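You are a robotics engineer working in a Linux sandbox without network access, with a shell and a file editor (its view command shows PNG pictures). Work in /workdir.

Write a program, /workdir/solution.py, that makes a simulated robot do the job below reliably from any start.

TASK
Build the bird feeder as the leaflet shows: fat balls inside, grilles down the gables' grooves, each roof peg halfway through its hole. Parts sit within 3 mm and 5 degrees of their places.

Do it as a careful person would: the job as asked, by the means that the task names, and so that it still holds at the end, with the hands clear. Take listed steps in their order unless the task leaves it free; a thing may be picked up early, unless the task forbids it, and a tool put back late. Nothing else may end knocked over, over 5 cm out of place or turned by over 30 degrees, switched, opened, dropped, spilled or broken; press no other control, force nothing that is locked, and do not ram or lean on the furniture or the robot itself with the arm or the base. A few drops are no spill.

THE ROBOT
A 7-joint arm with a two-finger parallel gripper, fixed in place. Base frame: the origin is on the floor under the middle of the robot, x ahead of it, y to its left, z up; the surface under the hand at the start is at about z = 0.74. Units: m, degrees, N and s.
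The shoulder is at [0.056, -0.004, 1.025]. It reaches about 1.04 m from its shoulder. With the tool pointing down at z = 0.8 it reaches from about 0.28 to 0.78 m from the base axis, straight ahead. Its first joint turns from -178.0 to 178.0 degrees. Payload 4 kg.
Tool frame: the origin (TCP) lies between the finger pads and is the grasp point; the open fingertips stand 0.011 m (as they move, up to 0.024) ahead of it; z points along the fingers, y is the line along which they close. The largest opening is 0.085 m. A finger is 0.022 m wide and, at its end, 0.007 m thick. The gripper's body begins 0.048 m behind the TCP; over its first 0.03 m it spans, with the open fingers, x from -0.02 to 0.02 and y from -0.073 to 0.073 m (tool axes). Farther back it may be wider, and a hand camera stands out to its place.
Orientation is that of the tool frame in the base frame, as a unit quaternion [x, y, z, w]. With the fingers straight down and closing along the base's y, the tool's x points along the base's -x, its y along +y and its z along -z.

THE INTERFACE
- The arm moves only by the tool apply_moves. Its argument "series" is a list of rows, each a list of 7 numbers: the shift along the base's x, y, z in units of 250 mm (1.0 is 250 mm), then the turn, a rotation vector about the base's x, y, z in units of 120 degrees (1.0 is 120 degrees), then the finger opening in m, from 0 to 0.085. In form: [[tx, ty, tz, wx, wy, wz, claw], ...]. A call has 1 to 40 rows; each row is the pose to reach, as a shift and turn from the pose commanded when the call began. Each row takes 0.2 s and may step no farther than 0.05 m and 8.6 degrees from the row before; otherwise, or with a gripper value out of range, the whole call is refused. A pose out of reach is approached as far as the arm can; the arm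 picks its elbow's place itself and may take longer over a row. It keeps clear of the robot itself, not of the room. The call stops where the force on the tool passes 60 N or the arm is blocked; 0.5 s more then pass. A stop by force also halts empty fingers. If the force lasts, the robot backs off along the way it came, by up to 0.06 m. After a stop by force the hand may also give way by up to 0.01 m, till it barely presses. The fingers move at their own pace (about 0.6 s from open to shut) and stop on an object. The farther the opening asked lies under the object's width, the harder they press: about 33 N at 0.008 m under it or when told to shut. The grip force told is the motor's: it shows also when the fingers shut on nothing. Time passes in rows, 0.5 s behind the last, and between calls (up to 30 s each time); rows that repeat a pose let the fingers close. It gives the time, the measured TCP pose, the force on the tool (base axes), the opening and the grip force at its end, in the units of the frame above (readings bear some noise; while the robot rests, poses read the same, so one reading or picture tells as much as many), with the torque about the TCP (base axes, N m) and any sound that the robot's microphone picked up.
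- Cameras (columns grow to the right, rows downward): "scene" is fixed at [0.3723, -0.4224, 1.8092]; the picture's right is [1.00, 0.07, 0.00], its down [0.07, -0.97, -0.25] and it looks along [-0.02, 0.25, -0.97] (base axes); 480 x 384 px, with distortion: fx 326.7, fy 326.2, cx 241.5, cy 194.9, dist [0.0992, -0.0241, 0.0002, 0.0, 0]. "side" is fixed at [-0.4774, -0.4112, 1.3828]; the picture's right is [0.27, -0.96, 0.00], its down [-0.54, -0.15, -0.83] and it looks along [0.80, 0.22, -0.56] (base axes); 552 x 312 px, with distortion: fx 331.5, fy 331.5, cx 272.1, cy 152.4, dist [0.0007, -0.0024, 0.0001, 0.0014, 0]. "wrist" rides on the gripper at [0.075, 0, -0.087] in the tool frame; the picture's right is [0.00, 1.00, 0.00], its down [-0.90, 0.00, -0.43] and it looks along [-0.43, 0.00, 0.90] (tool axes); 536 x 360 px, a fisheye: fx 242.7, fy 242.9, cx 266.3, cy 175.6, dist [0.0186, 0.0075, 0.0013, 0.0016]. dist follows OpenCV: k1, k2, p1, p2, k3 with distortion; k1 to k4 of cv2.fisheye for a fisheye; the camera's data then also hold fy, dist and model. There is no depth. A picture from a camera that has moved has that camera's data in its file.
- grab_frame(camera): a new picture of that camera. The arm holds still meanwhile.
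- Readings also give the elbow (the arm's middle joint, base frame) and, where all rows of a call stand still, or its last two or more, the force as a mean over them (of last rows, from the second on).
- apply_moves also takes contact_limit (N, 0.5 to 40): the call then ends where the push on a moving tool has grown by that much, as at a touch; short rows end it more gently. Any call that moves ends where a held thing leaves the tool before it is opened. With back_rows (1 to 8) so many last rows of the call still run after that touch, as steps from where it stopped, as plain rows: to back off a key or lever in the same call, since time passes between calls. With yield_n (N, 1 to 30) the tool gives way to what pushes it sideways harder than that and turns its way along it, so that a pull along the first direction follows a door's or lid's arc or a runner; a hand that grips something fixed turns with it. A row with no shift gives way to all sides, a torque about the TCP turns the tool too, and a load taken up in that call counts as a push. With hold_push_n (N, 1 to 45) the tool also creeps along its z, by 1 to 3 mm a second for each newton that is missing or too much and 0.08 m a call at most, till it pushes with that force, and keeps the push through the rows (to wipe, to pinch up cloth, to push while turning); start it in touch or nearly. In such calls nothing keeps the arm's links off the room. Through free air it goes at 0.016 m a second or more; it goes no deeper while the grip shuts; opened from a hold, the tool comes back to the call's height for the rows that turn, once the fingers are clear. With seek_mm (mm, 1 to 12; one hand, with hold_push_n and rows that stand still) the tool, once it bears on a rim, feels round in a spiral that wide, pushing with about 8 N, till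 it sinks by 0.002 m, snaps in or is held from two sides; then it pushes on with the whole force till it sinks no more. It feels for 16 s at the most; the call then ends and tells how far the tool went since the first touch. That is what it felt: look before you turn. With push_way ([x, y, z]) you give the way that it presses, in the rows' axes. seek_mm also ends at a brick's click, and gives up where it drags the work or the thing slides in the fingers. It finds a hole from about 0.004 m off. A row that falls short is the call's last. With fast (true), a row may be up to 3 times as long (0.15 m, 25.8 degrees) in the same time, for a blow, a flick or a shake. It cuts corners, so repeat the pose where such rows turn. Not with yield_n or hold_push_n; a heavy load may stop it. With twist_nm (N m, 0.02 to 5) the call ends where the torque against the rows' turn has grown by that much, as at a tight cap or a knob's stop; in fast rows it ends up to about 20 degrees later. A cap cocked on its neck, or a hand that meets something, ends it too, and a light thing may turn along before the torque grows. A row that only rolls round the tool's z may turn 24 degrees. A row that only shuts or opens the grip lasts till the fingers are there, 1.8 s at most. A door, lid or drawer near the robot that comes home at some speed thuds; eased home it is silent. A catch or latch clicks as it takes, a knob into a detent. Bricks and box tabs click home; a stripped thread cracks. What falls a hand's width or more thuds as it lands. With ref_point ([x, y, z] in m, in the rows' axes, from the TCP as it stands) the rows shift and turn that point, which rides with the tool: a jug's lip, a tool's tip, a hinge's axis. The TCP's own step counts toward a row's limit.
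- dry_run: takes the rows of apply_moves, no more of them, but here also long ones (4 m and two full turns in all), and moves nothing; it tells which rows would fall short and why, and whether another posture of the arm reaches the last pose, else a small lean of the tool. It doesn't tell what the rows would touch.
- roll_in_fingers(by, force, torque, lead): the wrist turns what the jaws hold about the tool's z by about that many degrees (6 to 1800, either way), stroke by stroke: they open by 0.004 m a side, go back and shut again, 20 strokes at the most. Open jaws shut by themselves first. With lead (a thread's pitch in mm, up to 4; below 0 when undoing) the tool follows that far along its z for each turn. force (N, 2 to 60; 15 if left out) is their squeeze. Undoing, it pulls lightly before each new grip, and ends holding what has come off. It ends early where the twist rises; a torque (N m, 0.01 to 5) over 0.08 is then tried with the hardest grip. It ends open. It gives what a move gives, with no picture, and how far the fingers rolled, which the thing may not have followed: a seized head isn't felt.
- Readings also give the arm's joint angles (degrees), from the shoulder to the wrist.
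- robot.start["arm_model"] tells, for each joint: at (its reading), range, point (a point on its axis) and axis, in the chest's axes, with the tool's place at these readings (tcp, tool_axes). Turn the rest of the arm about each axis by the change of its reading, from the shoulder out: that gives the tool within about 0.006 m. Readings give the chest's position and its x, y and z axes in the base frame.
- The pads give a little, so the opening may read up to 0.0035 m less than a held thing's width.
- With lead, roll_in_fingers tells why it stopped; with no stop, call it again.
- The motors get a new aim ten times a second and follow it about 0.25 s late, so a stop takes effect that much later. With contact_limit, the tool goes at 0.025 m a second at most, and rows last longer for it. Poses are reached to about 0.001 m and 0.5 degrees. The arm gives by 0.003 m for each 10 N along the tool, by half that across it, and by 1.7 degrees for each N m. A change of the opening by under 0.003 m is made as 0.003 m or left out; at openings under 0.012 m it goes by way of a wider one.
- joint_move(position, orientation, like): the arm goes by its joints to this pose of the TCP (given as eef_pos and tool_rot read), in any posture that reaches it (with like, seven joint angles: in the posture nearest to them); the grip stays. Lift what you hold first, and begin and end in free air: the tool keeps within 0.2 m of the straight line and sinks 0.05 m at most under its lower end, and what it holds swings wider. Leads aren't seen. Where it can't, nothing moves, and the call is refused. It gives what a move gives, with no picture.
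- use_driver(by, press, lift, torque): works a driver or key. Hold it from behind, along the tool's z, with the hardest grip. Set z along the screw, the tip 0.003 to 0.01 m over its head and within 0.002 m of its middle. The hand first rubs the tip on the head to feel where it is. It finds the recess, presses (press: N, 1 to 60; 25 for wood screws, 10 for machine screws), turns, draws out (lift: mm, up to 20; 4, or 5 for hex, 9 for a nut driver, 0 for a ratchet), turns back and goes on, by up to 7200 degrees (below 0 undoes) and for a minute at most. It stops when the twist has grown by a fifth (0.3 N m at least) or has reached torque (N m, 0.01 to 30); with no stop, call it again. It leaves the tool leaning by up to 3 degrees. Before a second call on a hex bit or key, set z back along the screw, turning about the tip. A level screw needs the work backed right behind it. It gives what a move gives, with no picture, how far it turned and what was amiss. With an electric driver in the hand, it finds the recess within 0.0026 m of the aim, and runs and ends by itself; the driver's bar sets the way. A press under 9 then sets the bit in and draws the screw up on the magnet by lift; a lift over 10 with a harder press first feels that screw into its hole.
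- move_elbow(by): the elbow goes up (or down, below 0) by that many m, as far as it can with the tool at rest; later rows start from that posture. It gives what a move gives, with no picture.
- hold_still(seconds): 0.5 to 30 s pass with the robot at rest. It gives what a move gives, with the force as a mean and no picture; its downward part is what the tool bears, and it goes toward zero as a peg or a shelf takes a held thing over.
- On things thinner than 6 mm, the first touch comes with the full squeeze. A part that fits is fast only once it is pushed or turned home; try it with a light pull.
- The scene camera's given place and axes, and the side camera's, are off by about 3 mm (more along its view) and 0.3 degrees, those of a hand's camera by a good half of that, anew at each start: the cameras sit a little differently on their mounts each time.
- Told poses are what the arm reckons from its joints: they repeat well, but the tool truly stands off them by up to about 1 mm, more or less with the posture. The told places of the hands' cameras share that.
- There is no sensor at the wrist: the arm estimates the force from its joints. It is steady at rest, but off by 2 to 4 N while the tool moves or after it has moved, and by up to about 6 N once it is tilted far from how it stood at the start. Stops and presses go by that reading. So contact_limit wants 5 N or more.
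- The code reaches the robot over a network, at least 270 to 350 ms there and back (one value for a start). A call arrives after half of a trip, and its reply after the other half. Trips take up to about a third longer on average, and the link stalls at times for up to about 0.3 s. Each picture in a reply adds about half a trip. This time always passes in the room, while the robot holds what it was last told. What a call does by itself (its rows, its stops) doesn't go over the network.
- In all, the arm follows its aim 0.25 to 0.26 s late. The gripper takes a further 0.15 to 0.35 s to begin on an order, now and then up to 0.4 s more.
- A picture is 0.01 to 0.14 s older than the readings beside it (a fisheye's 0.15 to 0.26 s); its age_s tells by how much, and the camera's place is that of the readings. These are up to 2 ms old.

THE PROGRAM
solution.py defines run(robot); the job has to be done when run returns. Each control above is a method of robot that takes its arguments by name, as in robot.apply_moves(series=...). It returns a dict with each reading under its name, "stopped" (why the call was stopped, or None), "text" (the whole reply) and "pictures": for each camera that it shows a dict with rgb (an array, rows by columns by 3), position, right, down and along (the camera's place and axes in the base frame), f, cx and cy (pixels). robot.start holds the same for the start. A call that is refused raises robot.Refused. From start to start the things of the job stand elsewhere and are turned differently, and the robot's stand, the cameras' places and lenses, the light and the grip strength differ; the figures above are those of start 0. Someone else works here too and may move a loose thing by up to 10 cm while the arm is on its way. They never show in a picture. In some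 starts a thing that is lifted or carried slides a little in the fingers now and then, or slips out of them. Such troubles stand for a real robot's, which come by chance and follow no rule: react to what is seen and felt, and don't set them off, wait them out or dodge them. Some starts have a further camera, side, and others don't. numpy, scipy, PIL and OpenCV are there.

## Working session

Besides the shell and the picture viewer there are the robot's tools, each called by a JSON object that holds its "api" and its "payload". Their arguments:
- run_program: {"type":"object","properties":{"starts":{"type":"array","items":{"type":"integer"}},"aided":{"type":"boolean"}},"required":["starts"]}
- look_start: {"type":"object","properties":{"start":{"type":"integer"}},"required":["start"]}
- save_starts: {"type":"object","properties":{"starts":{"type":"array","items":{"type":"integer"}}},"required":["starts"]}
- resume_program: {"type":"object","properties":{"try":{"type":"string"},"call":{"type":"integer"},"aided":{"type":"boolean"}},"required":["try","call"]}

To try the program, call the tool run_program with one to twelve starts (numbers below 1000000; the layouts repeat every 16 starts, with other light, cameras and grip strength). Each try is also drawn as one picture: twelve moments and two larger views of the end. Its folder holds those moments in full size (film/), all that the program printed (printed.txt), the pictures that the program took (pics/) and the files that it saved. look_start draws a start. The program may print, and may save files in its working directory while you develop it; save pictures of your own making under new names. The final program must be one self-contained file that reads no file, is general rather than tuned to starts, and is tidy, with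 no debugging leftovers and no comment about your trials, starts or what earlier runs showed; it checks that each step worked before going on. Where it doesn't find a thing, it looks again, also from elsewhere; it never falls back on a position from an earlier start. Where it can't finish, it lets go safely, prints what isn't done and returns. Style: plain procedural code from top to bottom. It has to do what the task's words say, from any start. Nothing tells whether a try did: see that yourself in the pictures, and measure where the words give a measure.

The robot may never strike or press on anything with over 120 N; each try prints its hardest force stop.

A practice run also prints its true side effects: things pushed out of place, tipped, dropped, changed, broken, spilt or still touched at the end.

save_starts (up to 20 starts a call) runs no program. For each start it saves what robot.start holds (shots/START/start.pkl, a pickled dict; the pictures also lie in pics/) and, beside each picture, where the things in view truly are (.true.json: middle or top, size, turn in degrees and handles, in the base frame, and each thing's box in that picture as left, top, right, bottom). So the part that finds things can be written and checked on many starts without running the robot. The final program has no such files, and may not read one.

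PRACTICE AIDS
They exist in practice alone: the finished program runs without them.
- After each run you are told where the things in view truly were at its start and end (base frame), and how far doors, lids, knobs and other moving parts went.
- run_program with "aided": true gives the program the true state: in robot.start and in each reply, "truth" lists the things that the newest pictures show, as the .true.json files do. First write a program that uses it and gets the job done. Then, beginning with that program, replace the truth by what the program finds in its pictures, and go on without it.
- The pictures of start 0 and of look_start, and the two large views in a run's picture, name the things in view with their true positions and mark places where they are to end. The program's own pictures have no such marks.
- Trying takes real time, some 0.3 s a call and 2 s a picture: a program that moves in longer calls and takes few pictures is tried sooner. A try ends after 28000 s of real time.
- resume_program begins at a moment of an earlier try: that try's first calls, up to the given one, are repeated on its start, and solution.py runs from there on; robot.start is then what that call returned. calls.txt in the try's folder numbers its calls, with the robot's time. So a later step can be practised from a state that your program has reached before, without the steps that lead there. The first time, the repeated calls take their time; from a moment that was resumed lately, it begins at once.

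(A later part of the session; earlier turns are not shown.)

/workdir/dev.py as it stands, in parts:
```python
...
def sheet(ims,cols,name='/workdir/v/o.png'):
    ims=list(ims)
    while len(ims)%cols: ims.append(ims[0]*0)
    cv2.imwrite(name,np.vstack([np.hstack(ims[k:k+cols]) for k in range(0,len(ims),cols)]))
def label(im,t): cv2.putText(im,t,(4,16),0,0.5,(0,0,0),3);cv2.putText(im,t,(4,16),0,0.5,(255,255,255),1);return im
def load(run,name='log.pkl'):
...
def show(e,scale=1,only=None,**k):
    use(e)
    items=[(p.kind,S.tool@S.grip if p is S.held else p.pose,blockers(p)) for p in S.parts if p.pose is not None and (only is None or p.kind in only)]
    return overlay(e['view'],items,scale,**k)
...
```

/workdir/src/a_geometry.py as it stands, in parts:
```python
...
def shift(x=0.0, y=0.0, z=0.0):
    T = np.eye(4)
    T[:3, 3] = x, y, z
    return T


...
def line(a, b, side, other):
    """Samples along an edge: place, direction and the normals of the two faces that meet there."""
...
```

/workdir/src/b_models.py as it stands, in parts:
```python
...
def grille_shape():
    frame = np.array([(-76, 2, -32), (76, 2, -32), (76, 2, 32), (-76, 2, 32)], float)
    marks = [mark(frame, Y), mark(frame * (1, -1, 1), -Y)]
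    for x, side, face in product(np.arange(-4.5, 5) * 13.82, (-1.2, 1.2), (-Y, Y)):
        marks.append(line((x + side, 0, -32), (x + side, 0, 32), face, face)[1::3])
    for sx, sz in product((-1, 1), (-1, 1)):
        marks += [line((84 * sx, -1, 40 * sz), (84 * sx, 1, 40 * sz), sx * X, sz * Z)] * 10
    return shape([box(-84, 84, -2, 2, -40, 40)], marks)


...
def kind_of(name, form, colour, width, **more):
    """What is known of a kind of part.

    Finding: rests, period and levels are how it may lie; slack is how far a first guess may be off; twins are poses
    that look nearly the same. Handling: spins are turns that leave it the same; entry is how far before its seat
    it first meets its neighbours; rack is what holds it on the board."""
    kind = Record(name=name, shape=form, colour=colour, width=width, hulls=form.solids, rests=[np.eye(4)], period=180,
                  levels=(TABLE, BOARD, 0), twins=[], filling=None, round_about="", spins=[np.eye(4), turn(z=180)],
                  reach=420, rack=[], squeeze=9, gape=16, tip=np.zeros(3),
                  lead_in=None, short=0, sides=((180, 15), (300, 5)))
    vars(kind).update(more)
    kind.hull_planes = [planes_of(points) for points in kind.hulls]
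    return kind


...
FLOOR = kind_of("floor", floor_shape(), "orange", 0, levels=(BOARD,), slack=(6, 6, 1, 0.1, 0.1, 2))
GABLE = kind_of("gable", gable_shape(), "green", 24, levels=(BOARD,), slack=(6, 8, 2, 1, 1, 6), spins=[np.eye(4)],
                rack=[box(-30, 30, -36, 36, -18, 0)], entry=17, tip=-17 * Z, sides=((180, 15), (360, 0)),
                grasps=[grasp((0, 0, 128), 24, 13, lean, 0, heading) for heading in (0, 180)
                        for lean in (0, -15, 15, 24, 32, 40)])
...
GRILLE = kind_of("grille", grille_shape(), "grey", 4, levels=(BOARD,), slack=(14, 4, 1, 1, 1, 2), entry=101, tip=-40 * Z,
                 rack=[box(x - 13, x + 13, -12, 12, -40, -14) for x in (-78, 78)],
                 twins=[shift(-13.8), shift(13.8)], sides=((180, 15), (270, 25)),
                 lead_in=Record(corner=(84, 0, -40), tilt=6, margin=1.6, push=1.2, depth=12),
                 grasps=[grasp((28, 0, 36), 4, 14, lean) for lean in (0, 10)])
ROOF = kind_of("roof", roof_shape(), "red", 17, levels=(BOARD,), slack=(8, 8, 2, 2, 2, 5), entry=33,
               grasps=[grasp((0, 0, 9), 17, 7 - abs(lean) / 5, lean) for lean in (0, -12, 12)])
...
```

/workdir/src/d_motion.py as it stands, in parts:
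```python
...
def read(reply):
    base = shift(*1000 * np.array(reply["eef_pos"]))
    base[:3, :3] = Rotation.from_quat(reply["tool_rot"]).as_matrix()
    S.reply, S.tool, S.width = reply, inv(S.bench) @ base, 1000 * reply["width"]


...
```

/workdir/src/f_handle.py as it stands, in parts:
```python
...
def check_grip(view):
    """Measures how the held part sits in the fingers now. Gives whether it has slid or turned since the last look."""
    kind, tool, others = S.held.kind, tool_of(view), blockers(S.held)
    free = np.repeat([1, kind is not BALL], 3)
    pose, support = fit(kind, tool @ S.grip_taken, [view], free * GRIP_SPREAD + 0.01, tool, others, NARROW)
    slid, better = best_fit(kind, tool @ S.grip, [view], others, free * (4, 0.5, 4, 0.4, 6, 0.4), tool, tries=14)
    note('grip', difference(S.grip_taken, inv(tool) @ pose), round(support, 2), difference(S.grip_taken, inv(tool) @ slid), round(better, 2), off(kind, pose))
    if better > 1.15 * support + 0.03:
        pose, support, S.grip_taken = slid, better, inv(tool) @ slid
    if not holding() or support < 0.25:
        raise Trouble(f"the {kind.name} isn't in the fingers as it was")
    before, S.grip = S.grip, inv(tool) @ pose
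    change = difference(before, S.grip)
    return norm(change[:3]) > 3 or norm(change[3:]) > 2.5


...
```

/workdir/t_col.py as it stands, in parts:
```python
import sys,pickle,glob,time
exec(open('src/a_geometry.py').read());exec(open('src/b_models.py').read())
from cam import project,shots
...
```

```bash
cd /workdir; cat build.py tail_log.py mkresume.py lg.sh dev.py t6.py; ls runs; cat tail_resume.py | head -c 1500
```

```text
import sys,glob
s=''.join(open(f).read() for f in sorted(glob.glob('/workdir/src/*.py')))
for t in sys.argv[1:]: s+=open(f'/workdir/tail_{t}.py').read()
open('/workdir/solution.py','w').write(s); compile(s,'s','exec'); print(len(s.splitlines()),'lines')


# ---- development logging
import pickle, time, traceback, os
np.set_printoptions(suppress=True, linewidth=220, precision=2)
def p6(T): return np.r_[T[:3, 3], Rotation.from_matrix(T[:3, :3]).as_rotvec(degrees=True)].round(2)
LOG = Record(n=0, last=None, t0=time.time(), pics=0, clock=0)
KINDS = {k.name: k for k in (FLOOR, GABLE, BALL, PERCH, PEG, SEED_CUP, NUT_CUP, GRILLE, ROOF)}
TRUE = {'floor': ('feeder floor', 0), 'gable': ('green gable', -62.5), 'fat ball': ('fat ball', 0), 'perch': ('long perch', 0), 'roof peg': ('short roof peg', 0),
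        'sunflower seed cup': ('sunflower seed cup', 0), 'peanut cup': ('peanut cup', 0), 'grille': ('wire grille', 0), 'roof': ('red feeder roof', 10)}
def note(*a):
    with open('log.txt', 'a') as f: f.write(f'[{LOG.n}/{LOG.pics}] ' + ' '.join(str(x) for x in a).replace('  ', ' ').replace('  ', ' ').replace('[ ', '[').replace(' ]', ']') + '\n')
def true_of(kind, T):
    name, dz = TRUE[kind.name]
    c = [(inv(S.bench) @ shift(*np.array(t['centre']) * 1000) @ turn(z=t['yaw']) @ shift(z=dz), t.get('tilt', 0)) for t in LOG.last or [] if t['name'] == name]
    return min(c, key=lambda P: norm((P[0] - T)[:3, 3])) if c else (None, None)
def off(kind, T):
    P, t = true_of(kind, T)
    return '' if P is None else f'vs truth {(T - P)[:3, 3].round(1)} yaw {wrap(bearing(T[:3, 0]) - bearing(P[:3, 0])):.0f} tilt {t}'
def true_seat(kind, T):
    P, t = true_of(kind, T); F, _ = true_of(FLOOR, np.eye(4))
    return '' if P is None else f'TRUE {P[:3, 3].round(1)} yaw {bearing(P[:3, 0]):.0f} tilt {t} floor {None if F is None else F[:3, 3].round(1)}'
def dump(name='log.pkl', **k):
    with open(name, 'ab') as f: pickle.dump(k, f)
def state():
    return dict(bench=S.bench, mount_error=S.mount_error, white=getattr(S, 'white', None), grip=getattr(S, 'grip', None), aim=S.aim, tool=S.tool, opening=S.opening, width=S.width,
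                held=next((i for i, p in enumerate(S.parts) if p is S.held), None), parts=[(p.kind.name, p.pose, p.seat) for p in S.parts], racks=S.racks)
def checkpoint(kind, seat):
    note('=====', kind.name, seat[:3, 3], 'call', LOG.n, 'real', round(time.time() - LOG.t0), 'cpu', round(time.process_time()), 'clock', LOG.clock)
    dump('check.pkl', call=LOG.n, **state())
class Spy:
    def __init__(self, robot): self.robot = robot; self.start = robot.start; self.Refused = robot.Refused
    def __getattr__(self, name):
        def call(**k):
            r = getattr(self.robot, name)(**k); LOG.n += 1; LOG.clock = r.get('clock', LOG.clock)
            if name == 'grab_frame':
                pic = dict(r['pictures'][k['camera']]); pic['rgb'] = cv2.imencode('.png', pic['rgb'])[1]
                LOG.last = r.get('truth'); LOG.pics += 1
                dump(call=LOG.n, pic=pic, truth=r.get('truth'), **state())
            else:
                extra = [l for l in r['text'].split('\n') if 'sound' in l.lower() or 'heard' in l.lower()]
                if extra or (r.get('stopped') and 'as much as was asked' not in r['stopped']): note('   !!', r.get('stopped'), extra and extra[0][:200], r['ft_force'])
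            return r
        return call
real_run = run
def run(robot):
    try: real_run(Spy(robot))
    except Exception:
        note(traceback.format_exc()); print(traceback.format_exc()[-300:])
    note('END real', round(time.time() - LOG.t0), 'cpu', round(time.process_time()), 'clock', LOG.clock)
"""mkresume.py RUN STEP: writes tail_resume.py, which restores the state before leaflet step STEP"""
import sys,pickle,base64,glob
d=sorted(glob.glob(f'runs/{sys.argv[1]}'))[-1];E=[]
with open(d+'/check.pkl','rb') as f:
    while True:
        try: E.append(pickle.load(f))
        except EOFError: break
e=[x for x in E if sum(p[2] is not None for p in x['parts'])==int(sys.argv[2])][0]
open('tail_resume.py','w').write(f'''
import base64
def survey():
    e = pickle.loads(base64.b64decode({base64.b64encode(pickle.dumps(e))!r}))
    S.bench, S.mount_error, S.white, S.racks, S.opening = e['bench'], e['mount_error'], e['white'], e['racks'], e['opening']
    for p, (_, P, s) in zip(S.parts, e['parts']): p.pose, p.seat = P, s
    read(S.robot.hold_still(seconds=0.5)); S.aim = e['aim']; LOG.n = e['call'] + 1
    del LEAFLET[:{sys.argv[2]}]
''')
print(d,'call',e['call'])
#!/bin/bash
# lg.sh RUN [extra patterns to drop]
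grep -v "candidate\| found\| site\|\]  gable \[\|lined\|last look\|gripped${2:+\\|$2}" $(ls -d /workdir/runs/$1 | tail -1)/log.txt | sed 's/\] vs truth/] vt/; s/ yaw [-0-9]* tilt [0-9]*$//' | cut -c1-160
import sys,pickle,glob,time,json,os
for f in sorted(glob.glob('/workdir/src/*.py'))+['/workdir/tail_log.py']: exec(compile(open(f).read(),f,'exec'))
def note(*a): print(*a)
def overlay(view,items,scale=2,crop=None,hand=False,gain=None,at=None):
    g=gain or 150/S.white.mean()
    im=cv2.resize(np.clip(view.lens['rgb'][...,::-1]*float(g),0,255).astype(np.uint8),None,fx=scale,fy=scale,interpolation=cv2.INTER_CUBIC)
    P=lambda u:tuple(np.round((u*scale+(scale-1)/2)*8).astype(int))
    allp=[]
    for it in items:
        kind,T=it[:2];others=it[2] if len(it)>2 else []
        e,o=visible_edges(kind,T,view,others)
        if not len(e): continue
        pts,gain_,off,tr=match_edges(kind,T,view,e,o,1.0);uv=project(view,pts)[0];allp.append(uv)
        for u,w in zip(uv,tr): cv2.circle(im,P(u),9,(0,255,255) if w>.4 else (255,0,255),-1,cv2.LINE_AA,3)
    if hand:
        for s in finger_solids(view.opening)+PALM[:1]:
            e=shape([s]).edges;uv,ok=project(view,apply(tool_of(view),e[:,:3]))
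            for u in uv[ok]: cv2.circle(im,P(u),8,(255,255,0),-1,cv2.LINE_AA,3)
    if crop:
        c=(np.vstack(allp).min(0)+np.vstack(allp).max(0))/2*scale if allp else np.array(im.shape[1::-1])/2
        if at is not None: c=project(view,np.array([at],float))[0][0]*scale
        im=cv2.getRectSubPix(im,crop,tuple(map(float,c.round())))
    return im
def sheet(ims,cols,name='/workdir/v/o.png'):
    ims=list(ims)
    while len(ims)%cols: ims.append(ims[0]*0)
    cv2.imwrite(name,np.vstack([np.hstack(ims[k:k+cols]) for k in range(0,len(ims),cols)]))
def label(im,t): cv2.putText(im,t,(4,16),0,0.5,(0,0,0),3);cv2.putText(im,t,(4,16),0,0.5,(255,255,255),1);return im
def load(run,name='log.pkl'):
    d=sorted(glob.glob(f'/workdir/runs/{run}'))[-1];out=[]
    with open(d+'/'+name,'rb') as f:
        while True:
            try: e=pickle.load(f)
            except EOFError: break
            if 'pic' in e:
                p=dict(e['pic']);p['rgb']=cv2.imdecode(p['rgb'],1);e['view']=make_view(p,e.get('width',e['opening']))
            out.append(e)
    return out
def use(e):
    S.bench,S.mount_error,S.white=e['bench'],e['mount_error'],e['white'];LOG.last=e.get('truth')
    if 'aim' in e:
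        S.parts=[part_of(KINDS[n]) for n,_,_ in e['parts']]
        for p,(_,P,s) in zip(S.parts,e['parts']): p.pose,p.seat=P,s
        S.floor=S.parts[0];S.held=None if e['held'] is None else S.parts[e['held']]
        S.racks,S.grip,S.aim,S.tool,S.opening,S.width=e['racks'],e['grip'],e['aim'],e['tool'],e['opening'],e['width']
def show(e,scale=1,only=None,**k):
    use(e)
    items=[(p.kind,S.tool@S.grip if p is S.held else p.pose,blockers(p)) for p in S.parts if p.pose is not None and (only is None or p.kind in only)]
    return overlay(e['view'],items,scale,**k)
def local_truth(T):
    out=[]
    for t in T or []:
        P=inv(S.bench)@shift(*np.array(t['centre'])*1000)@turn(z=t['yaw']);out.append((t['name'],P,t.get('tilt',0)))
    return out
exec(open('dev.py').read())
L=load('012_start0')
for i in (44,45,50,51,52,53,54,55):
    use(L[i]);S.reply={'finger_force':20};S.grip_taken=S.grip
    try: check_grip(L[i]['view'])
    except Trouble as t: print(t)
    P=S.tool@S.grip;print('   ->',off(GRILLE,P),'pitch',np.degrees(np.arccos(P[2,2])).round(1))
002_start1
003_start3
004_start4
006_start0
007_start0
008_start0
008_start101
008_start104
008_start105
008_start106
008_start107
008_start111
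008_start113
008_start114
008_start118
008_start119
008_start125
009_start0
010_start0
011_start0
012_start0

import base64
def survey():
    e = pickle.loads(base64.b64decode(b'gASVcBwAAAAAAAB9lCiMBGNhbGyUS4GMBWJlbmNolIwWbnVtcHkuX2NvcmUubXVsdGlhcnJheZSMDF9yZWNvbnN0cnVjdJSTlIwFbnVtcHmUjAduZGFycmF5lJOUSwCFlEMBYpSHlFKUKEsBSwRLBIaUaAaMBWR0eXBllJOUjAJmOJSJiIeUUpQoSwOMATyUTk5OSv////9K/////0sAdJRiiUOAMhX/yLd+5r+zx/WEUsLmPwAAAAAAAAAAWacwKXmeeECzx/WEUsLmvzIV/8i3fua/AAAAAAAAAADE16YtfBJywAAAAAAAAAAAAAAAAAAAAAAAAAAAAADwPwAAAAAAQIhAAAAAAAAAAAAAAAAAAAAAAAAAAAAAAAAAAAAAAAAA8D+UdJRijAttb3VudF9lcnJvcpRoBWgISwCFlGgKh5RSlChLAUsESwSGlGgSiUOAxFVVv8b/7z90Mugx+Vt5v0pZjotShXC/KVY1TfDFyL+gKWp3H1t5P7eQ38TX/+8/EOY8HYv9K78ncr0IsJryv6dL266ghnA/lB5oEYy3KD+TjsHk7v/vP9D3hXpK0AFAAAAAAAAAAAAAAAAAAAAAAAAAAAAAAAAAAAAAAAAA8D+UdJRijAV3aGl0ZZRoBWgISwCFlGgKh5RSlChLAUsDhZRoD4wCZjSUiYiHlFKUKEsDaBNOTk5K/////0r/////SwB0lGKJQwxWUBtDf68cQ+QhGUOUdJRijARncmlwlGgFaAhLAIWUaAqHlFKUKEsBSwRLBIaUaBKJQ4BH+v/////vP9/SIYjaKnW+MAEq45gDoz6hlz8DqcLZv8qNxRTeKnW+rf3/////779iHQkd++GXPqAiRR3oJ+S/gGFj05gDoz7QBGFP++GXviT4/////++/WO7+wKRJJ0AAAAAAAAAAAAAAAAAAAAAAAAAAAAAAAAAAAAAAAADwP5R0lGKMA2FpbZRoBWgISwCFlGgKh5RSlChLAUsESwSGlGgSiUOATVt/AYlHdz+Iggsa3v/vPw8PFnefHyU/rG3/VMoy97/opWUP3v/vP08ZEAWUR3e/lQFHaAW7MD+69SwQUmP0P0RqrKlRyjA/1OLExdnuJD/Kmojn///vvz2J752vOlNAAAAAAAAAAAAAAAAAAAAAAAAAAAAAAAAAAAAAAAAA8D+UdJRijAR0b29slGgFaAhLAIWUaAqHlFKUKEsBSwRLBIaUaBKJQ4Dw0KUeTVtyPzUf1M7j/+8/F2bwpiZdZb+g1yys6RQAwLRW5LTp/+8/21JvOVFYcr9cLX1aCPVRPwAatejusu4/arj0F/vDUT+3f4rVZGdlv2BP4Jv3/++/MDMzMzNTU0AAAAAAAAAAAAAAAAAAAAAAAAAAAAAAAAAAAAAAAADwP5R0lGKMB29wZW5pbmeUR0BMAAAAAAA
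```

View /workdir/start0/pics/000_scene.png

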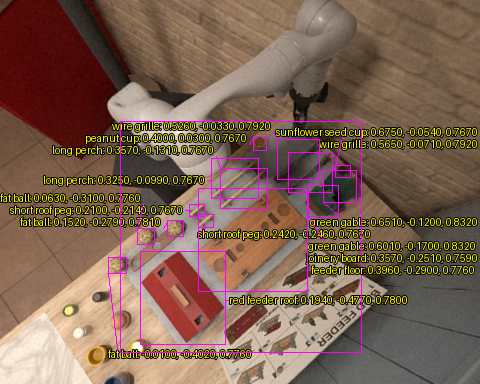

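```bash
cd /workdir; ./lg.sh '012_start0' | tail -60; cat > t7.py <<'E'
exec(open('dev.py').read())
L=load('012_start0');print(len(L))
sheet([label(show(L[i],1,only=[GRILLE]),str(i)) for i in (41,42,43,44,45,47,48,49,50,52,53,55)],3)
E
python t7.py
```

```text
[287/43] located grille [-275.55 -33.13 15.29 -0.32 0.11 -0.58] 0.64 0.64 vs truth [-0.1 -1.5 -0.7]
[287/43] plan 3.7 [359.42 -0.11 -0.32] 20
[295/45] grip [0.37 -0.72 0.35 0.03 0.42 0.42] 0.51 [-3.07 -0.7 4.01 -0.38 7.61 0.63] 0.6 vs truth [0.4 -1.6 -0.6]
[297/46] grip [-0.31 -0.94 -0.07 0.05 -0.53 0.53] 0.66 [0.42 -1.02 2.64 0.05 1.89 0.64] 0.67 vs truth [0.7 -1.1 -0.8]
[306/46] put 1 0.23 [-0.24 0.51 0.32] [0.08 -0.24 0.23] [-0.2, 0.0, -0.4] True
[310/47] FITTED grille [0.4 0.7] 0.77 [0.11 31.24 40.3  0.99 0.51 -179.87] TRUE [-0.7 33.2 40.] yaw -0 tilt 0 floor [-0.9 2.1 0.]
[310/47] ===== grille [0. -31. 40.] call 310 real 415 cpu 16 clock 619.9
[314/49] located grille [-267.74 -88.54 15.08 -0.45 0.65 -0.55] 0.65 0.6 vs truth [7.3 -2.4 -0.9]
[314/49] plan 3.9 [359.45 -0.65 -0.45] 20
[323/51] grip [1. -0.78 0.41 -0.04 0.7 0.46] 0.64 [0.58 -0.73 4.61 -0.26 10.36 0.53] 0.65 vs truth [6.5 -1.9 -1.9]
[325/52] grip [0.52 -0.91 0.37 0.05 0.47 0.49] 0.64 [2.87 -0.77 4.08 -0.11 -2.35 0.6] 0.72 vs truth [6.6 -2. -1.8]
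[331/52] put 1 98.72 [-1.34 0.07 98.56] [0.05 0.41 0.19] [-0.3, 0.3, 0.1] True
[339/52] put 2 49.62 [6.59 0.39 49.57] [-0.18 0.14 0.08] [-1.6, -0.6, 0.7] True
[346/52] put 3 40.62 [1.91 -0.51 40.44] [0.21 0.47 -0.28] [-1.7, -2.4, 1.1] True
[355/52] put 4 40.52 [1.6 0.47 40.49] [0.28 0.07 -0.07] [-2.6, -0.9, 1.1] True
[357/53] grip [0.78 -1.39 0.28 0.14 0.67 -0.09] 0.14 [29.63 0.29 -15.74 -0.24 34.01 -0.05] 0.34 vs truth [31.3 -2.3 -8.2]
[364/53] put 5 71.9 [-1.43 0. 71.82] [0.1 0.46 0.02] [0.7, 0.9, 1.1] True
[370/53] put 6 71.3 [-1.44 -0.08 71.22] [0.2 0.42 0.05] [1.9, 2.4, 0.2] True
[375/53] put 7 69.4 [-2.06 0.78 69.32] [0.1 0.46 0.02] [2.5, 2.4, 0.4] True
[383/53] put 8 63.4 [-2.41 0.4 63.25] [0.36 0.87 0.16] [1.8, 2.8, 2.0] True
[385/54] grip [2.07 0.2 -2.25 -0.35 1.36 0.29] 0.47 [5.7 -0.52 -1.58 -0.04 18.27 0.68] 0.58 vs truth [1.1 0.1 5.6]
[391/54] put 9 33.61 [-1.25 0.29 33.45] [0.17 0.63 0.23] [2.8, 3.0, 0.4] True
[398/54] put 10 31.31 [-1.93 0.54 31.25] [0.01 0.25 0.26] [0.9, 2.2, 1.6] True
[406/54] put 11 85.41 [0.66 -0.47 85.3] [0.25 0.43 0.21] [0.4, 0.8, 2.8] True
[415/54] put 12 31.11 [-2.22 0.81 30.91] [0.45 0.79 0.09] [1.6, 2.2, 0.7] True
[417/55] grip [-0.06 -0.08 0.03 0.09 -0.05 -0.17] 0.56 [-5.27 -0.49 -3.02 0.1 5.45 0.08] 0.64 vs truth [-2.3 0.2 3.1]
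[424/55] put 13 85.24 [-1.07 -1.45 85.1] [0.11 0.52 -0.26] [0.9, 1.2, 1.8] True
[431/55] put 14 29.44 [-1.87 0.18 29.18] [0.38 1.03 0.17] [2.3, 2.8, -0.4] True
[440/55] put 15 37.74 [-1.39 1.42 37.66] [0.46 0.27 0.24] [1.7, 1.9, -1.1] True
[447/55] put 16 85.34 [-0.02 -1.02 85.24] [0.27 0.35 0.15] [1.2, 0.8, 1.5] True
[449/56] grip [-0.06 -0.24 0.21 0.13 0.33 -0.28] 0.57 [-5.15 -0.6 -2.51 0.25 5.49 -0.17] 0.67 vs truth [-2.4 -0.1 2.9]
[456/56] put 17 40.69 [-0.77 0.64 40.62] [0.39 0.24 0.14] [2.1, 2.4, 0.3] True
[464/56] put 18 86.19 [-1.15 -0.12 86.01] [0.29 0.67 0.4] [-0.9, 1.2, 1.8] True
[469/56] put 19 32.09 [-0.84 -0.72 31.92] [0.45 0.66 0.08] [3.9, 3.1, 1.1] True
[477/56] put 20 40.69 [-1.45 1.05 40.51] [0.25 0.69 0.26] [1.2, 2.9, 4.2] True
[479/57] grip [-0.12 -0.24 -0.11 0.22 0.16 -0.42] 0.54 [-3.34 -0.63 -2.31 0.26 8.22 -0.14] 0.66 vs truth [-2.4 0.1 3.4]
[482/57] put 21 55.86 [-1.69 -0.41 55.59] [0.28 0.87 -0.06] [1.3, 0.7, 3.0] True
[487/57] put 22 55.66 [0.41 0.13 55.5] [0.34 0.5 0.08] [1.3, 1.3, 3.1] True
[492/57] put 23 55.76 [-1.84 0.58 55.48] [0.5 0.88 0.07] [0.7, 0.8, 2.9] True
[500/57] put 24 55.96 [-0.32 -0.31 55.85] [0.41 0.32 -0.42] [0.9, 1.3, 1.4] True
[502/58] grip [0.07 -0.02 -0. -0.01 0.11 0.02] 0.58 [2.02 0.42 1.78 -0.31 2.37 -0.07] 0.61 vs truth [-3.3 -0.8 6.8]
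[506/58] put 25 55.33 [-0.13 0.97 55.11] [0.17 0.7 0.29] [0.7, 1.6, 1.8] True
[509/58] put 26 100.23 [-1.71 -0.17 100.08] [0.25 0.44 -0.03] [1.4, 0.9, 1.7] True
[517/58] put 27 54.83 [0.49 -0.03 54.58] [0.28 0.77 -0.11] [0.2, 1.2, 2.5] True
[521/58] put 28 56.23 [-0.78 0.77 56.08] [0.53 0.44 0.01] [1.7, 1.8, 0.0] True
[522/58] Traceback (most recent call last):
 File "solution.py", line 1207, in run
 try: real_run(Spy(robot))
   ~~~~~~~~^^^^^^^^^^^^
 File "solution.py", line 1159, in run
 if fit_one(kind, seat):
  ~~~~~~~^^^^^^^^^^^^
 File "solution.py", line 1136, in fit_one
 put(part, seat)
 ~~~^^^^^^^^^^^^
 File "solution.py", line 1094, in put
 raise Trouble(f"the {kind.name} doesn't go in")
<run_path>.Trouble: the grille doesn't go in

[522/58] END real 861 cpu 19 clock 1057.9
58
```

View /workdir/v/o.png

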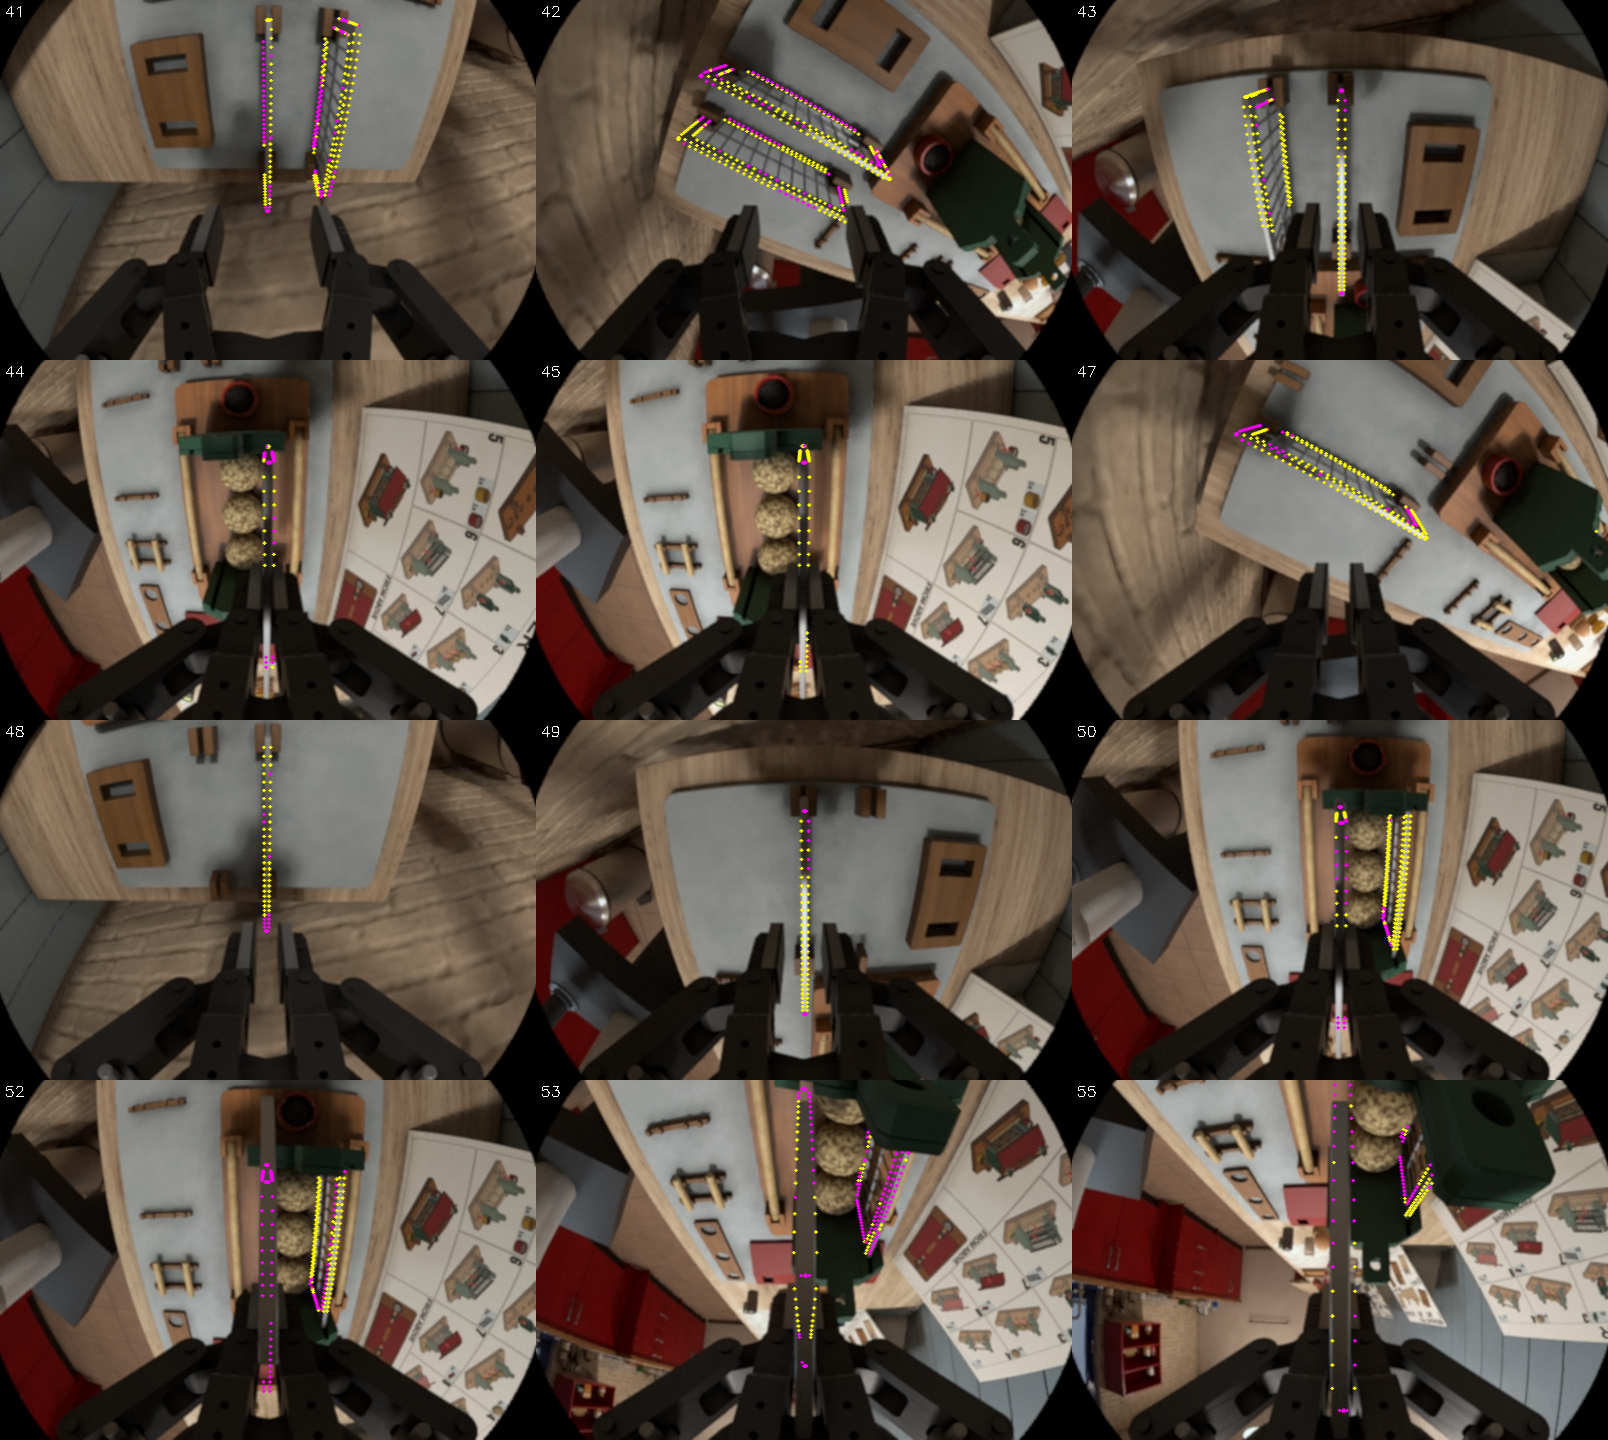

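```bash
cd /workdir; python - <<'E'
import re
s=open('src/b_models.py').read()
s=s.replace("""    for sx, sz in product((-1, 1), (-1, 1)):
        marks += [line((84 * sx, -1, 40 * sz), (84 * sx, 1, 40 * sz), sx * X, sz * Z)] * 10
""","""    marks += [line((84 * s, -1, -40), (84 * s, 1, -40), s * X, -Z) for s in (-1, 1)] * 12
""")
s=s.replace("lead_in=None, short=0, sides=((180, 15), (300, 5)))","lead_in=None, short=0, sides=((180, 15), (300, 5)), sliding=(4, 0.5, 4, 0.4, 6, 0.4))")
s=s.replace("twins=[shift(-13.8), shift(13.8)], sides=((180, 15), (270, 25)),","twins=[shift(-13.8), shift(13.8)], sides=((180, 15), (270, 25)), sliding=(0.7, 0.5, 0.7, 0.4, 9, 0.4),")
open('src/b_models.py','w').write(s)
s=open('src/f_handle.py').read()
s=s.replace("free * (4, 0.5, 4, 0.4, 6, 0.4), tool, tries=14)","free * kind.sliding, tool, tries=14)")
open('src/f_handle.py','w').write(s)
E
python t6.py; python mkresume.py 012_start0 9; sed -n 1,8p runs/012_start0/calls.txt; wc -l runs/012_start0/calls.txt; grep -n "=====" runs/012_start0/log.txt; grep -n "^28[0-9]" runs/012_start0/calls.txt | cut -c1-150
```

```text
grip [ 0.52 -0.72  0.43  0.02  0.59  0.42] 0.53 [-0.72 -0.82  0.52 -0.29  2.91  0.65] 0.57 vs truth [ 0.2 -1.6 -0.7] yaw -180 tilt 0
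   -> vs truth [ 0.3 -1.2 -0.6] yaw -180 tilt 0 pitch 0.5
grip [ 0.54 -0.24  0.47 -0.03  0.73  0.17] 0.67 [-0.83 -0.57  0.    0.41 -0.79  0.23] 0.71 vs truth [-0.5 -1.2 -1.7] yaw 180 tilt 0
   -> vs truth [-0.3 -1.  -1.6] yaw 180 tilt 0 pitch 1.0
grip [-0.35 -0.8  -0.05  0.02 -0.46  0.45] 0.52 [10.66 -1.07 -0.77  0.32 -3.12  0.63] 0.66 vs truth [ 7.8 -1.9 -1.5] yaw -179 tilt 1
   -> vs truth [-3.  -1.8 -0.5] yaw -180 tilt 1 pitch 3.2
grip [ 0.71 -0.12  0.43 -0.01  0.7   0.09] 0.54 [ 9.45  0.02 -0.66  0.   -5.3   0.17] 0.67 vs truth [ 5.4 -2.  -2.3] yaw 180 tilt 1
   -> vs truth [-3.3 -1.4 -1. ] yaw 179 tilt 1 pitch 5.3
grip [ 0.86 -1.27  0.25  0.15  0.7  -0.05] 0.12 [42.88  0.72 -1.1  -0.54 48.69 -0.1 ] 0.4 vs truth [30.7 -3.1 -8.5] yaw 180 tilt 49
   -> vs truth [-11.5  -1.4  -7. ] yaw -180 tilt 49 pitch 48.6
grip [ 2.07  0.2  -2.19 -0.34  1.23  0.29] 0.46 [ 8.36 -0.08  4.75  0.12 32.63  0.16] 0.62 vs truth [1.2 0.1 5.6] yaw -179 tilt 29
   -> vs truth [-0.4 -0.1 -3. ] yaw -179 tilt 29 pitch 32.7
grip [-0.06 -0.08  0.03  0.09 -0.05 -0.17] 0.56 [ 3.79 -0.11  6.77  0.29 15.28 -0.51] 0.71 vs truth [-2.3  0.2  3.1] yaw -180 tilt 11
   -> vs truth [ 0.5  0.2 -3.8] yaw -180 tilt 11 pitch 15.4
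grip [-0.06 -0.15  0.18  0.06  0.31 -0.15] 0.57 [ 5.44 -0.28  5.89  0.04 17.29 -0.13] 0.68 vs truth [-2.4 -0.1  2.9] yaw 180 tilt 11
   -> vs truth [-2.7  0.1  3.3] yaw 180 tilt 11 pitch 0.3
runs/012_start0 call 282
1 3.6 s apply_moves
2 13.6 s joint_move
3 13.9 s grab_frame
4 17.8 s apply_moves
5 18.2 s grab_frame
6 20.6 s apply_moves
7 21.0 s grab_frame
8 24.8 s apply_moves
522 runs/012_start0/calls.txt
1:[130/0] ===== fat ball [-52. 0. 21.] call 130 real 143 cpu 0 clock 261.0
20:[153/6] ===== fat ball [52. 0. 21.] call 153 real 173 cpu 2 clock 307.3
39:[176/12] ===== perch [0. 66. 17.] call 176 real 204 cpu 4 clock 355.9
58:[202/18] ===== perch [0. -66. 17.] call 202 real 237 cpu 5 clock 401.0
77:[229/24] ===== sunflower seed cup [-132. 0. 11.] call 229 real 269 cpu 6 clock 448.5
105:[260/35] ===== peanut cup [132. 0. 11.] call 260 real 318 cpu 13 clock 515.2
124:[282/41] ===== grille [0. 31. 40.] call 282 real 355 cpu 15 clock 562.6
143:[310/47] ===== grille [0. -31. 40.] call 310 real 415 cpu 16 clock 619.9
280:280 560.3 s apply_moves
281:281 562.6 s apply_moves
282:282 562.9 s grab_frame
283:283 568.9 s apply_moves
284:284 571.5 s apply_moves
285:285 571.8 s grab_frame
286:286 576.5 s apply_moves
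287:287 576.8 s grab_frame
288:288 580.0 s apply_moves
289:289 580.4 s grab_frame
```

```bash
cd /workdir; python build.py log resume
```

```text
1256 lines
```

{"api": "resume_program", "payload": {"try": "012_start0", "call": 282, "aided": true}}

```text
start 0: the program ran to its end; ended at 721 s after 73 calls; force stops 0; side effects: feeder roof is still touched; picture: runs/013_start0/film.png
truly, at the start (base frame, m): green gable middle [0.651, -0.12, 0.832], turned -135.0 degrees; wire grille middle [0.565, -0.071, 0.792], turned -135.0 degrees; short roof peg middle [0.242, -0.246, 0.767], turned -135.0 degrees; long perch middle [0.357, -0.131, 0.767], turned -135.0 degrees; sunflower seed cup middle [0.675, -0.054, 0.767], turned -81.0 degrees; green gable middle [0.601, -0.17, 0.832], turned 45.0 degrees; wire grille middle [0.526, -0.033, 0.792], turned -135.0 degrees; short roof peg middle [0.21, -0.214, 0.767], turned -135.0 degrees; long perch middle [0.325, -0.099, 0.767], turned -135.0 degrees; peanut cup middle [0.4, 0.03, 0.767], turned 1.0 degrees; fat ball middle [0.152, -0.279, 0.781], turned -135.0 degrees; fat ball middle [0.063, -0.31, 0.776], turned 135.0 degrees; fat ball middle [-0.01, -0.402, 0.776], turned 77.0 degrees; red feeder roof middle [0.194, -0.477, 0.78], turned -45.0 degrees; joinery board middle [0.357, -0.251, 0.759], turned -135.0 degrees; feeder floor middle [0.396, -0.29, 0.776], turned -135.0 degrees
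truly, at the end (base frame, m): green gable middle [0.334, -0.352, 0.838], turned -134.0 degrees; wire grille middle [0.418, -0.312, 0.816], turned -135.0 degrees; short roof peg middle [0.242, -0.246, 0.767], turned -135.0 degrees; long perch middle [0.443, -0.336, 0.793], turned -135.0 degrees; sunflower seed cup middle [0.49, -0.196, 0.781], turned 49.0 degrees; green gable middle [0.458, -0.228, 0.838], turned 45.0 degrees; wire grille middle [0.374, -0.268, 0.816], turned -135.0 degrees; short roof peg middle [0.21, -0.214, 0.767], turned -135.0 degrees; long perch middle [0.35, -0.243, 0.793], turned -135.0 degrees; peanut cup middle [0.303, -0.384, 0.781], turned -107.0 degrees; fat ball middle [0.396, -0.29, 0.797], turned -135.0 degrees; fat ball middle [0.433, -0.253, 0.797], turned -152.0 degrees; fat ball middle [0.359, -0.327, 0.797], turned 1.0 degrees; red feeder roof middle [0.396, -0.289, 0.921], turned 45.0 degrees; feeder floor middle [0.396, -0.29, 0.776], turned -135.0 degrees; joinery board middle [0.357, -0.251, 0.759], turned -135.0 degrees
^
  File "solution.py", line 1174, in fit_one
    put(part, seat)
    ~~~^^^^^^^^^^^^
  File "solution.py", line 1106, in put
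    check_site([view])
    ~~~~~~~~~~^^^^^^^^
  File "solution.py", line 1046, in check_site
    raise Trouble("the floor has moved")
<run_path>.Trouble: the floor has moved
```

```bash
cd /workdir; grep -v candidate runs/013_start0/log.txt | cut -c1-170 | head -60; cat > t7.py <<'E'
exec(open('dev.py').read())
L=load('013_start0');print(len(L))
sheet([label(show(L[i],1,only=[ROOF,FLOOR,GABLE]),str(i)) for i in range(len(L)-6,len(L))],3)
E
python t7.py
```

```text
[283/0] ===== grille [0. 31. 40.] call 283 real 158 cpu 1 clock 564.4
[288/2] located grille [-274.66 -32.92 14.45 0.67 0.08 -0.43] 0.6 0.57 vs truth [0.8 -1.3 -1.5] yaw -0 tilt 0
[288/2] plan 3.8 [359.57 -0.09 0.67] 20
[290/3] last look [0.42 0.24 0.31 -0.1 -0.06 0.08] 0.67 vs truth [1.2 -1. -1.2] yaw -0 tilt 0
[293/3] gripped 4.0 29.2 [0.08 -0.33 0.24 -0.2 -0.03 -0.19]
[296/4] grip [-0.64 -0.86 -0.08 0.05 -0.45 0.49] 0.61 [-0.34 -1.11 1.49 0.12 3.11 0.67] 0.65 vs truth [1.4 -1.5 -2.] yaw -180 tilt 0
[298/5] grip [-0.44 -0.87 0.15 -0.11 -0.2 0.59] 0.64 [-1.78 -0.9 1.34 -0.24 1.96 0.67] 0.67 vs truth [1.4 -0.8 -2.1] yaw 180 tilt 1
[298/5] site [2.72 -0.15 -0.05 0. -0. 0.23] 0.49
[298/5]  gable [0.53 0.06 0.05 0.01 0.03 0.] 0.55
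[298/5]  gable [0.01 -0.14 0.01 0. -0. 0.02] 0.22
[303/5]  lined [0.77 -0.3 111.8] [-0.07 0.15 -0.08]
[306/6] grip [-0.51 -0.99 -0.12 0.06 -0.4 0.51] 0.66 [-0.21 -1.48 -0.78 0.52 -1.75 0.72] 0.7 vs truth [1.2 -1.7 -1.4] yaw -180 tilt 0
[309/6] put 0 -1.33 [0.87 0.71 -1.19] [-0.03 -0.29 -0.02] [-1.7, 0.2, 4.0] False False
[313/7] site [0.04 -0.16 -0.04 -0. -0. -0.05] 0.53
[313/7]  gable [0.13 0.02 0.17 0.02 0.18 0.09] 0.46
[313/7]  gable [0.12 -0.02 0.05 0. 0.01 -0.04] 0.37
[313/7] FITTED grille [0.4 0.5] 0.82 [0.23 31.12 40.27 0.02 -0.52 -0.05] TRUE [-0.7 33.2 40.] yaw -0 tilt 0 floor [-0.9 2.1 0.]
[313/7] ===== grille [0. -31. 40.] call 313 real 205 cpu 2 clock 629.1
[318/9] located grille [-274.57 -89.16 15.88 -1.94 0.54 -0.68] 0.59 0.56 vs truth [0.5 -3. -0.1] yaw -0 tilt 0
[318/9] plan 4.3 [359.32 -0.53 -1.94] 20
[321/10] last look [-0.1 -0.19 0.22 0.02 -0.08 0.14] 0.63 vs truth [0.4 -3.2 0.1] yaw -0 tilt 0
[324/10] gripped 4.0 29.4 [-0.09 -0.44 -0.35 -0.54 -0.12 -0.23]
[327/11] grip [-0.78 -0.89 0.34 0. -0.11 0.56] 0.57 [-1.79 -1.04 0.76 -0.01 1.8 0.69] 0.62 vs truth [1.8 -0.9 -0.] yaw -180 tilt 0
[329/12] grip [-0.84 -0.99 0.2 0.08 -0.4 0.6] 0.68 [-1.84 -1.11 1.63 0.13 1.26 0.7] 0.72 vs truth [2.1 -1.3 -0.6] yaw 180 tilt 0
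[329/12] site [0.39 -0.03 0.02 0. -0. -0.19] 0.51
[329/12]  gable [0.24 0.16 -0.12 -0.01 -0.04 -0.09] 0.51
[329/12]  gable [-0.16 0.53 0. -0. -0.01 0.] 0.14
[330/12]  lined [1.06 -0.06 112.32] [0.05 0.08 -0.17]
[333/13] grip [-1.05 -0.8 -0.08 -0.11 -0.7 0.61] 0.57 [-17.17 -1.11 -13.95 -0.13 -22.9 0.7] 0.61 vs truth [1.5 -0.6 0.6] yaw 180 tilt 0
[336/13] put 0 0.82 [0.07 0.45 0.79] [0.25 0.06 -0.01] [-1.7, 0.7, 0.9] True False
[340/14] site [-0.5 0.21 -0.03 -0. -0.01 0.09] 0.52
[340/14]  gable [0.18 0.07 0.31 -0.01 0.02 0.09] 0.45
[340/14]  gable [0.2 0.11 0.11 -0. 0.02 0.07] 0.3
[340/14] FITTED grille [0.6 0.4] 0.79 [0.51 -30.94 40.21 -0.05 -0.34 -0.23] TRUE [-1.1 -29. 40.] yaw -0 tilt 0 floor [-0.9 2.1 0.]
[340/14] ===== roof [0. 0. 118.] call 340 real 249 cpu 4 clock 688.8
[344/16] located roof [273.11 -11.27 13.05 -0.06 0.36 89.63] 0.68 0.66 vs truth [-1. -1.1 -0.9] yaw -0 tilt 0
[344/16] plan 1.9 [269.63 0.27 -0.19] 33
[346/17] last look [-0.52 0.05 0.32 0.07 0.04 -0.06] 0.64 vs truth [-1.5 -1.1 -0.6] yaw -0 tilt 0
[349/17] gripped 17.9 30.9 [0.21 0.62 0.23 -0.05 0.17 0.19]
[353/18] grip [0.82 -0.7 -0.68 -0.06 -0.02 0.43] 0.5 [0.85 -0.63 -0.75 0.03 -0.05 0.46] 0.51 vs truth [0.5 -1.3 0.2] yaw -0 tilt 0
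[355/19] grip [0.86 -0.64 -0.78 -0.04 0.02 0.47] 0.51 [0.88 -0.83 -0.87 -0.2 0.07 0.58] 0.52 vs truth [0.7 -0.9 0.2] yaw -0 tilt 0
[355/19] site [0. 0. 0. 0. 0. 0.] 0.0
[355/19] Traceback (most recent call last):
 File "solution.py", line 1245, in run
 try: real_run(Spy(robot))
   ~~~~~~~~^^^^^^^^^^^^
 File "solution.py", line 1197, in run
 if fit_one(kind, seat):
  ~~~~~~~^^^^^^^^^^^^
 File "solution.py", line 1174, in fit_one
 put(part, seat)
 ~~~^^^^^^^^^^^^
 File "solution.py", line 1106, in put
 check_site([view])
 ~~~~~~~~~~^^^^^^^^
 File "solution.py", line 1046, in check_site
 raise Trouble("the floor has moved")
<run_path>.Trouble: the floor has moved

[355/19] END real 272 cpu 6 clock 720.1
19
```

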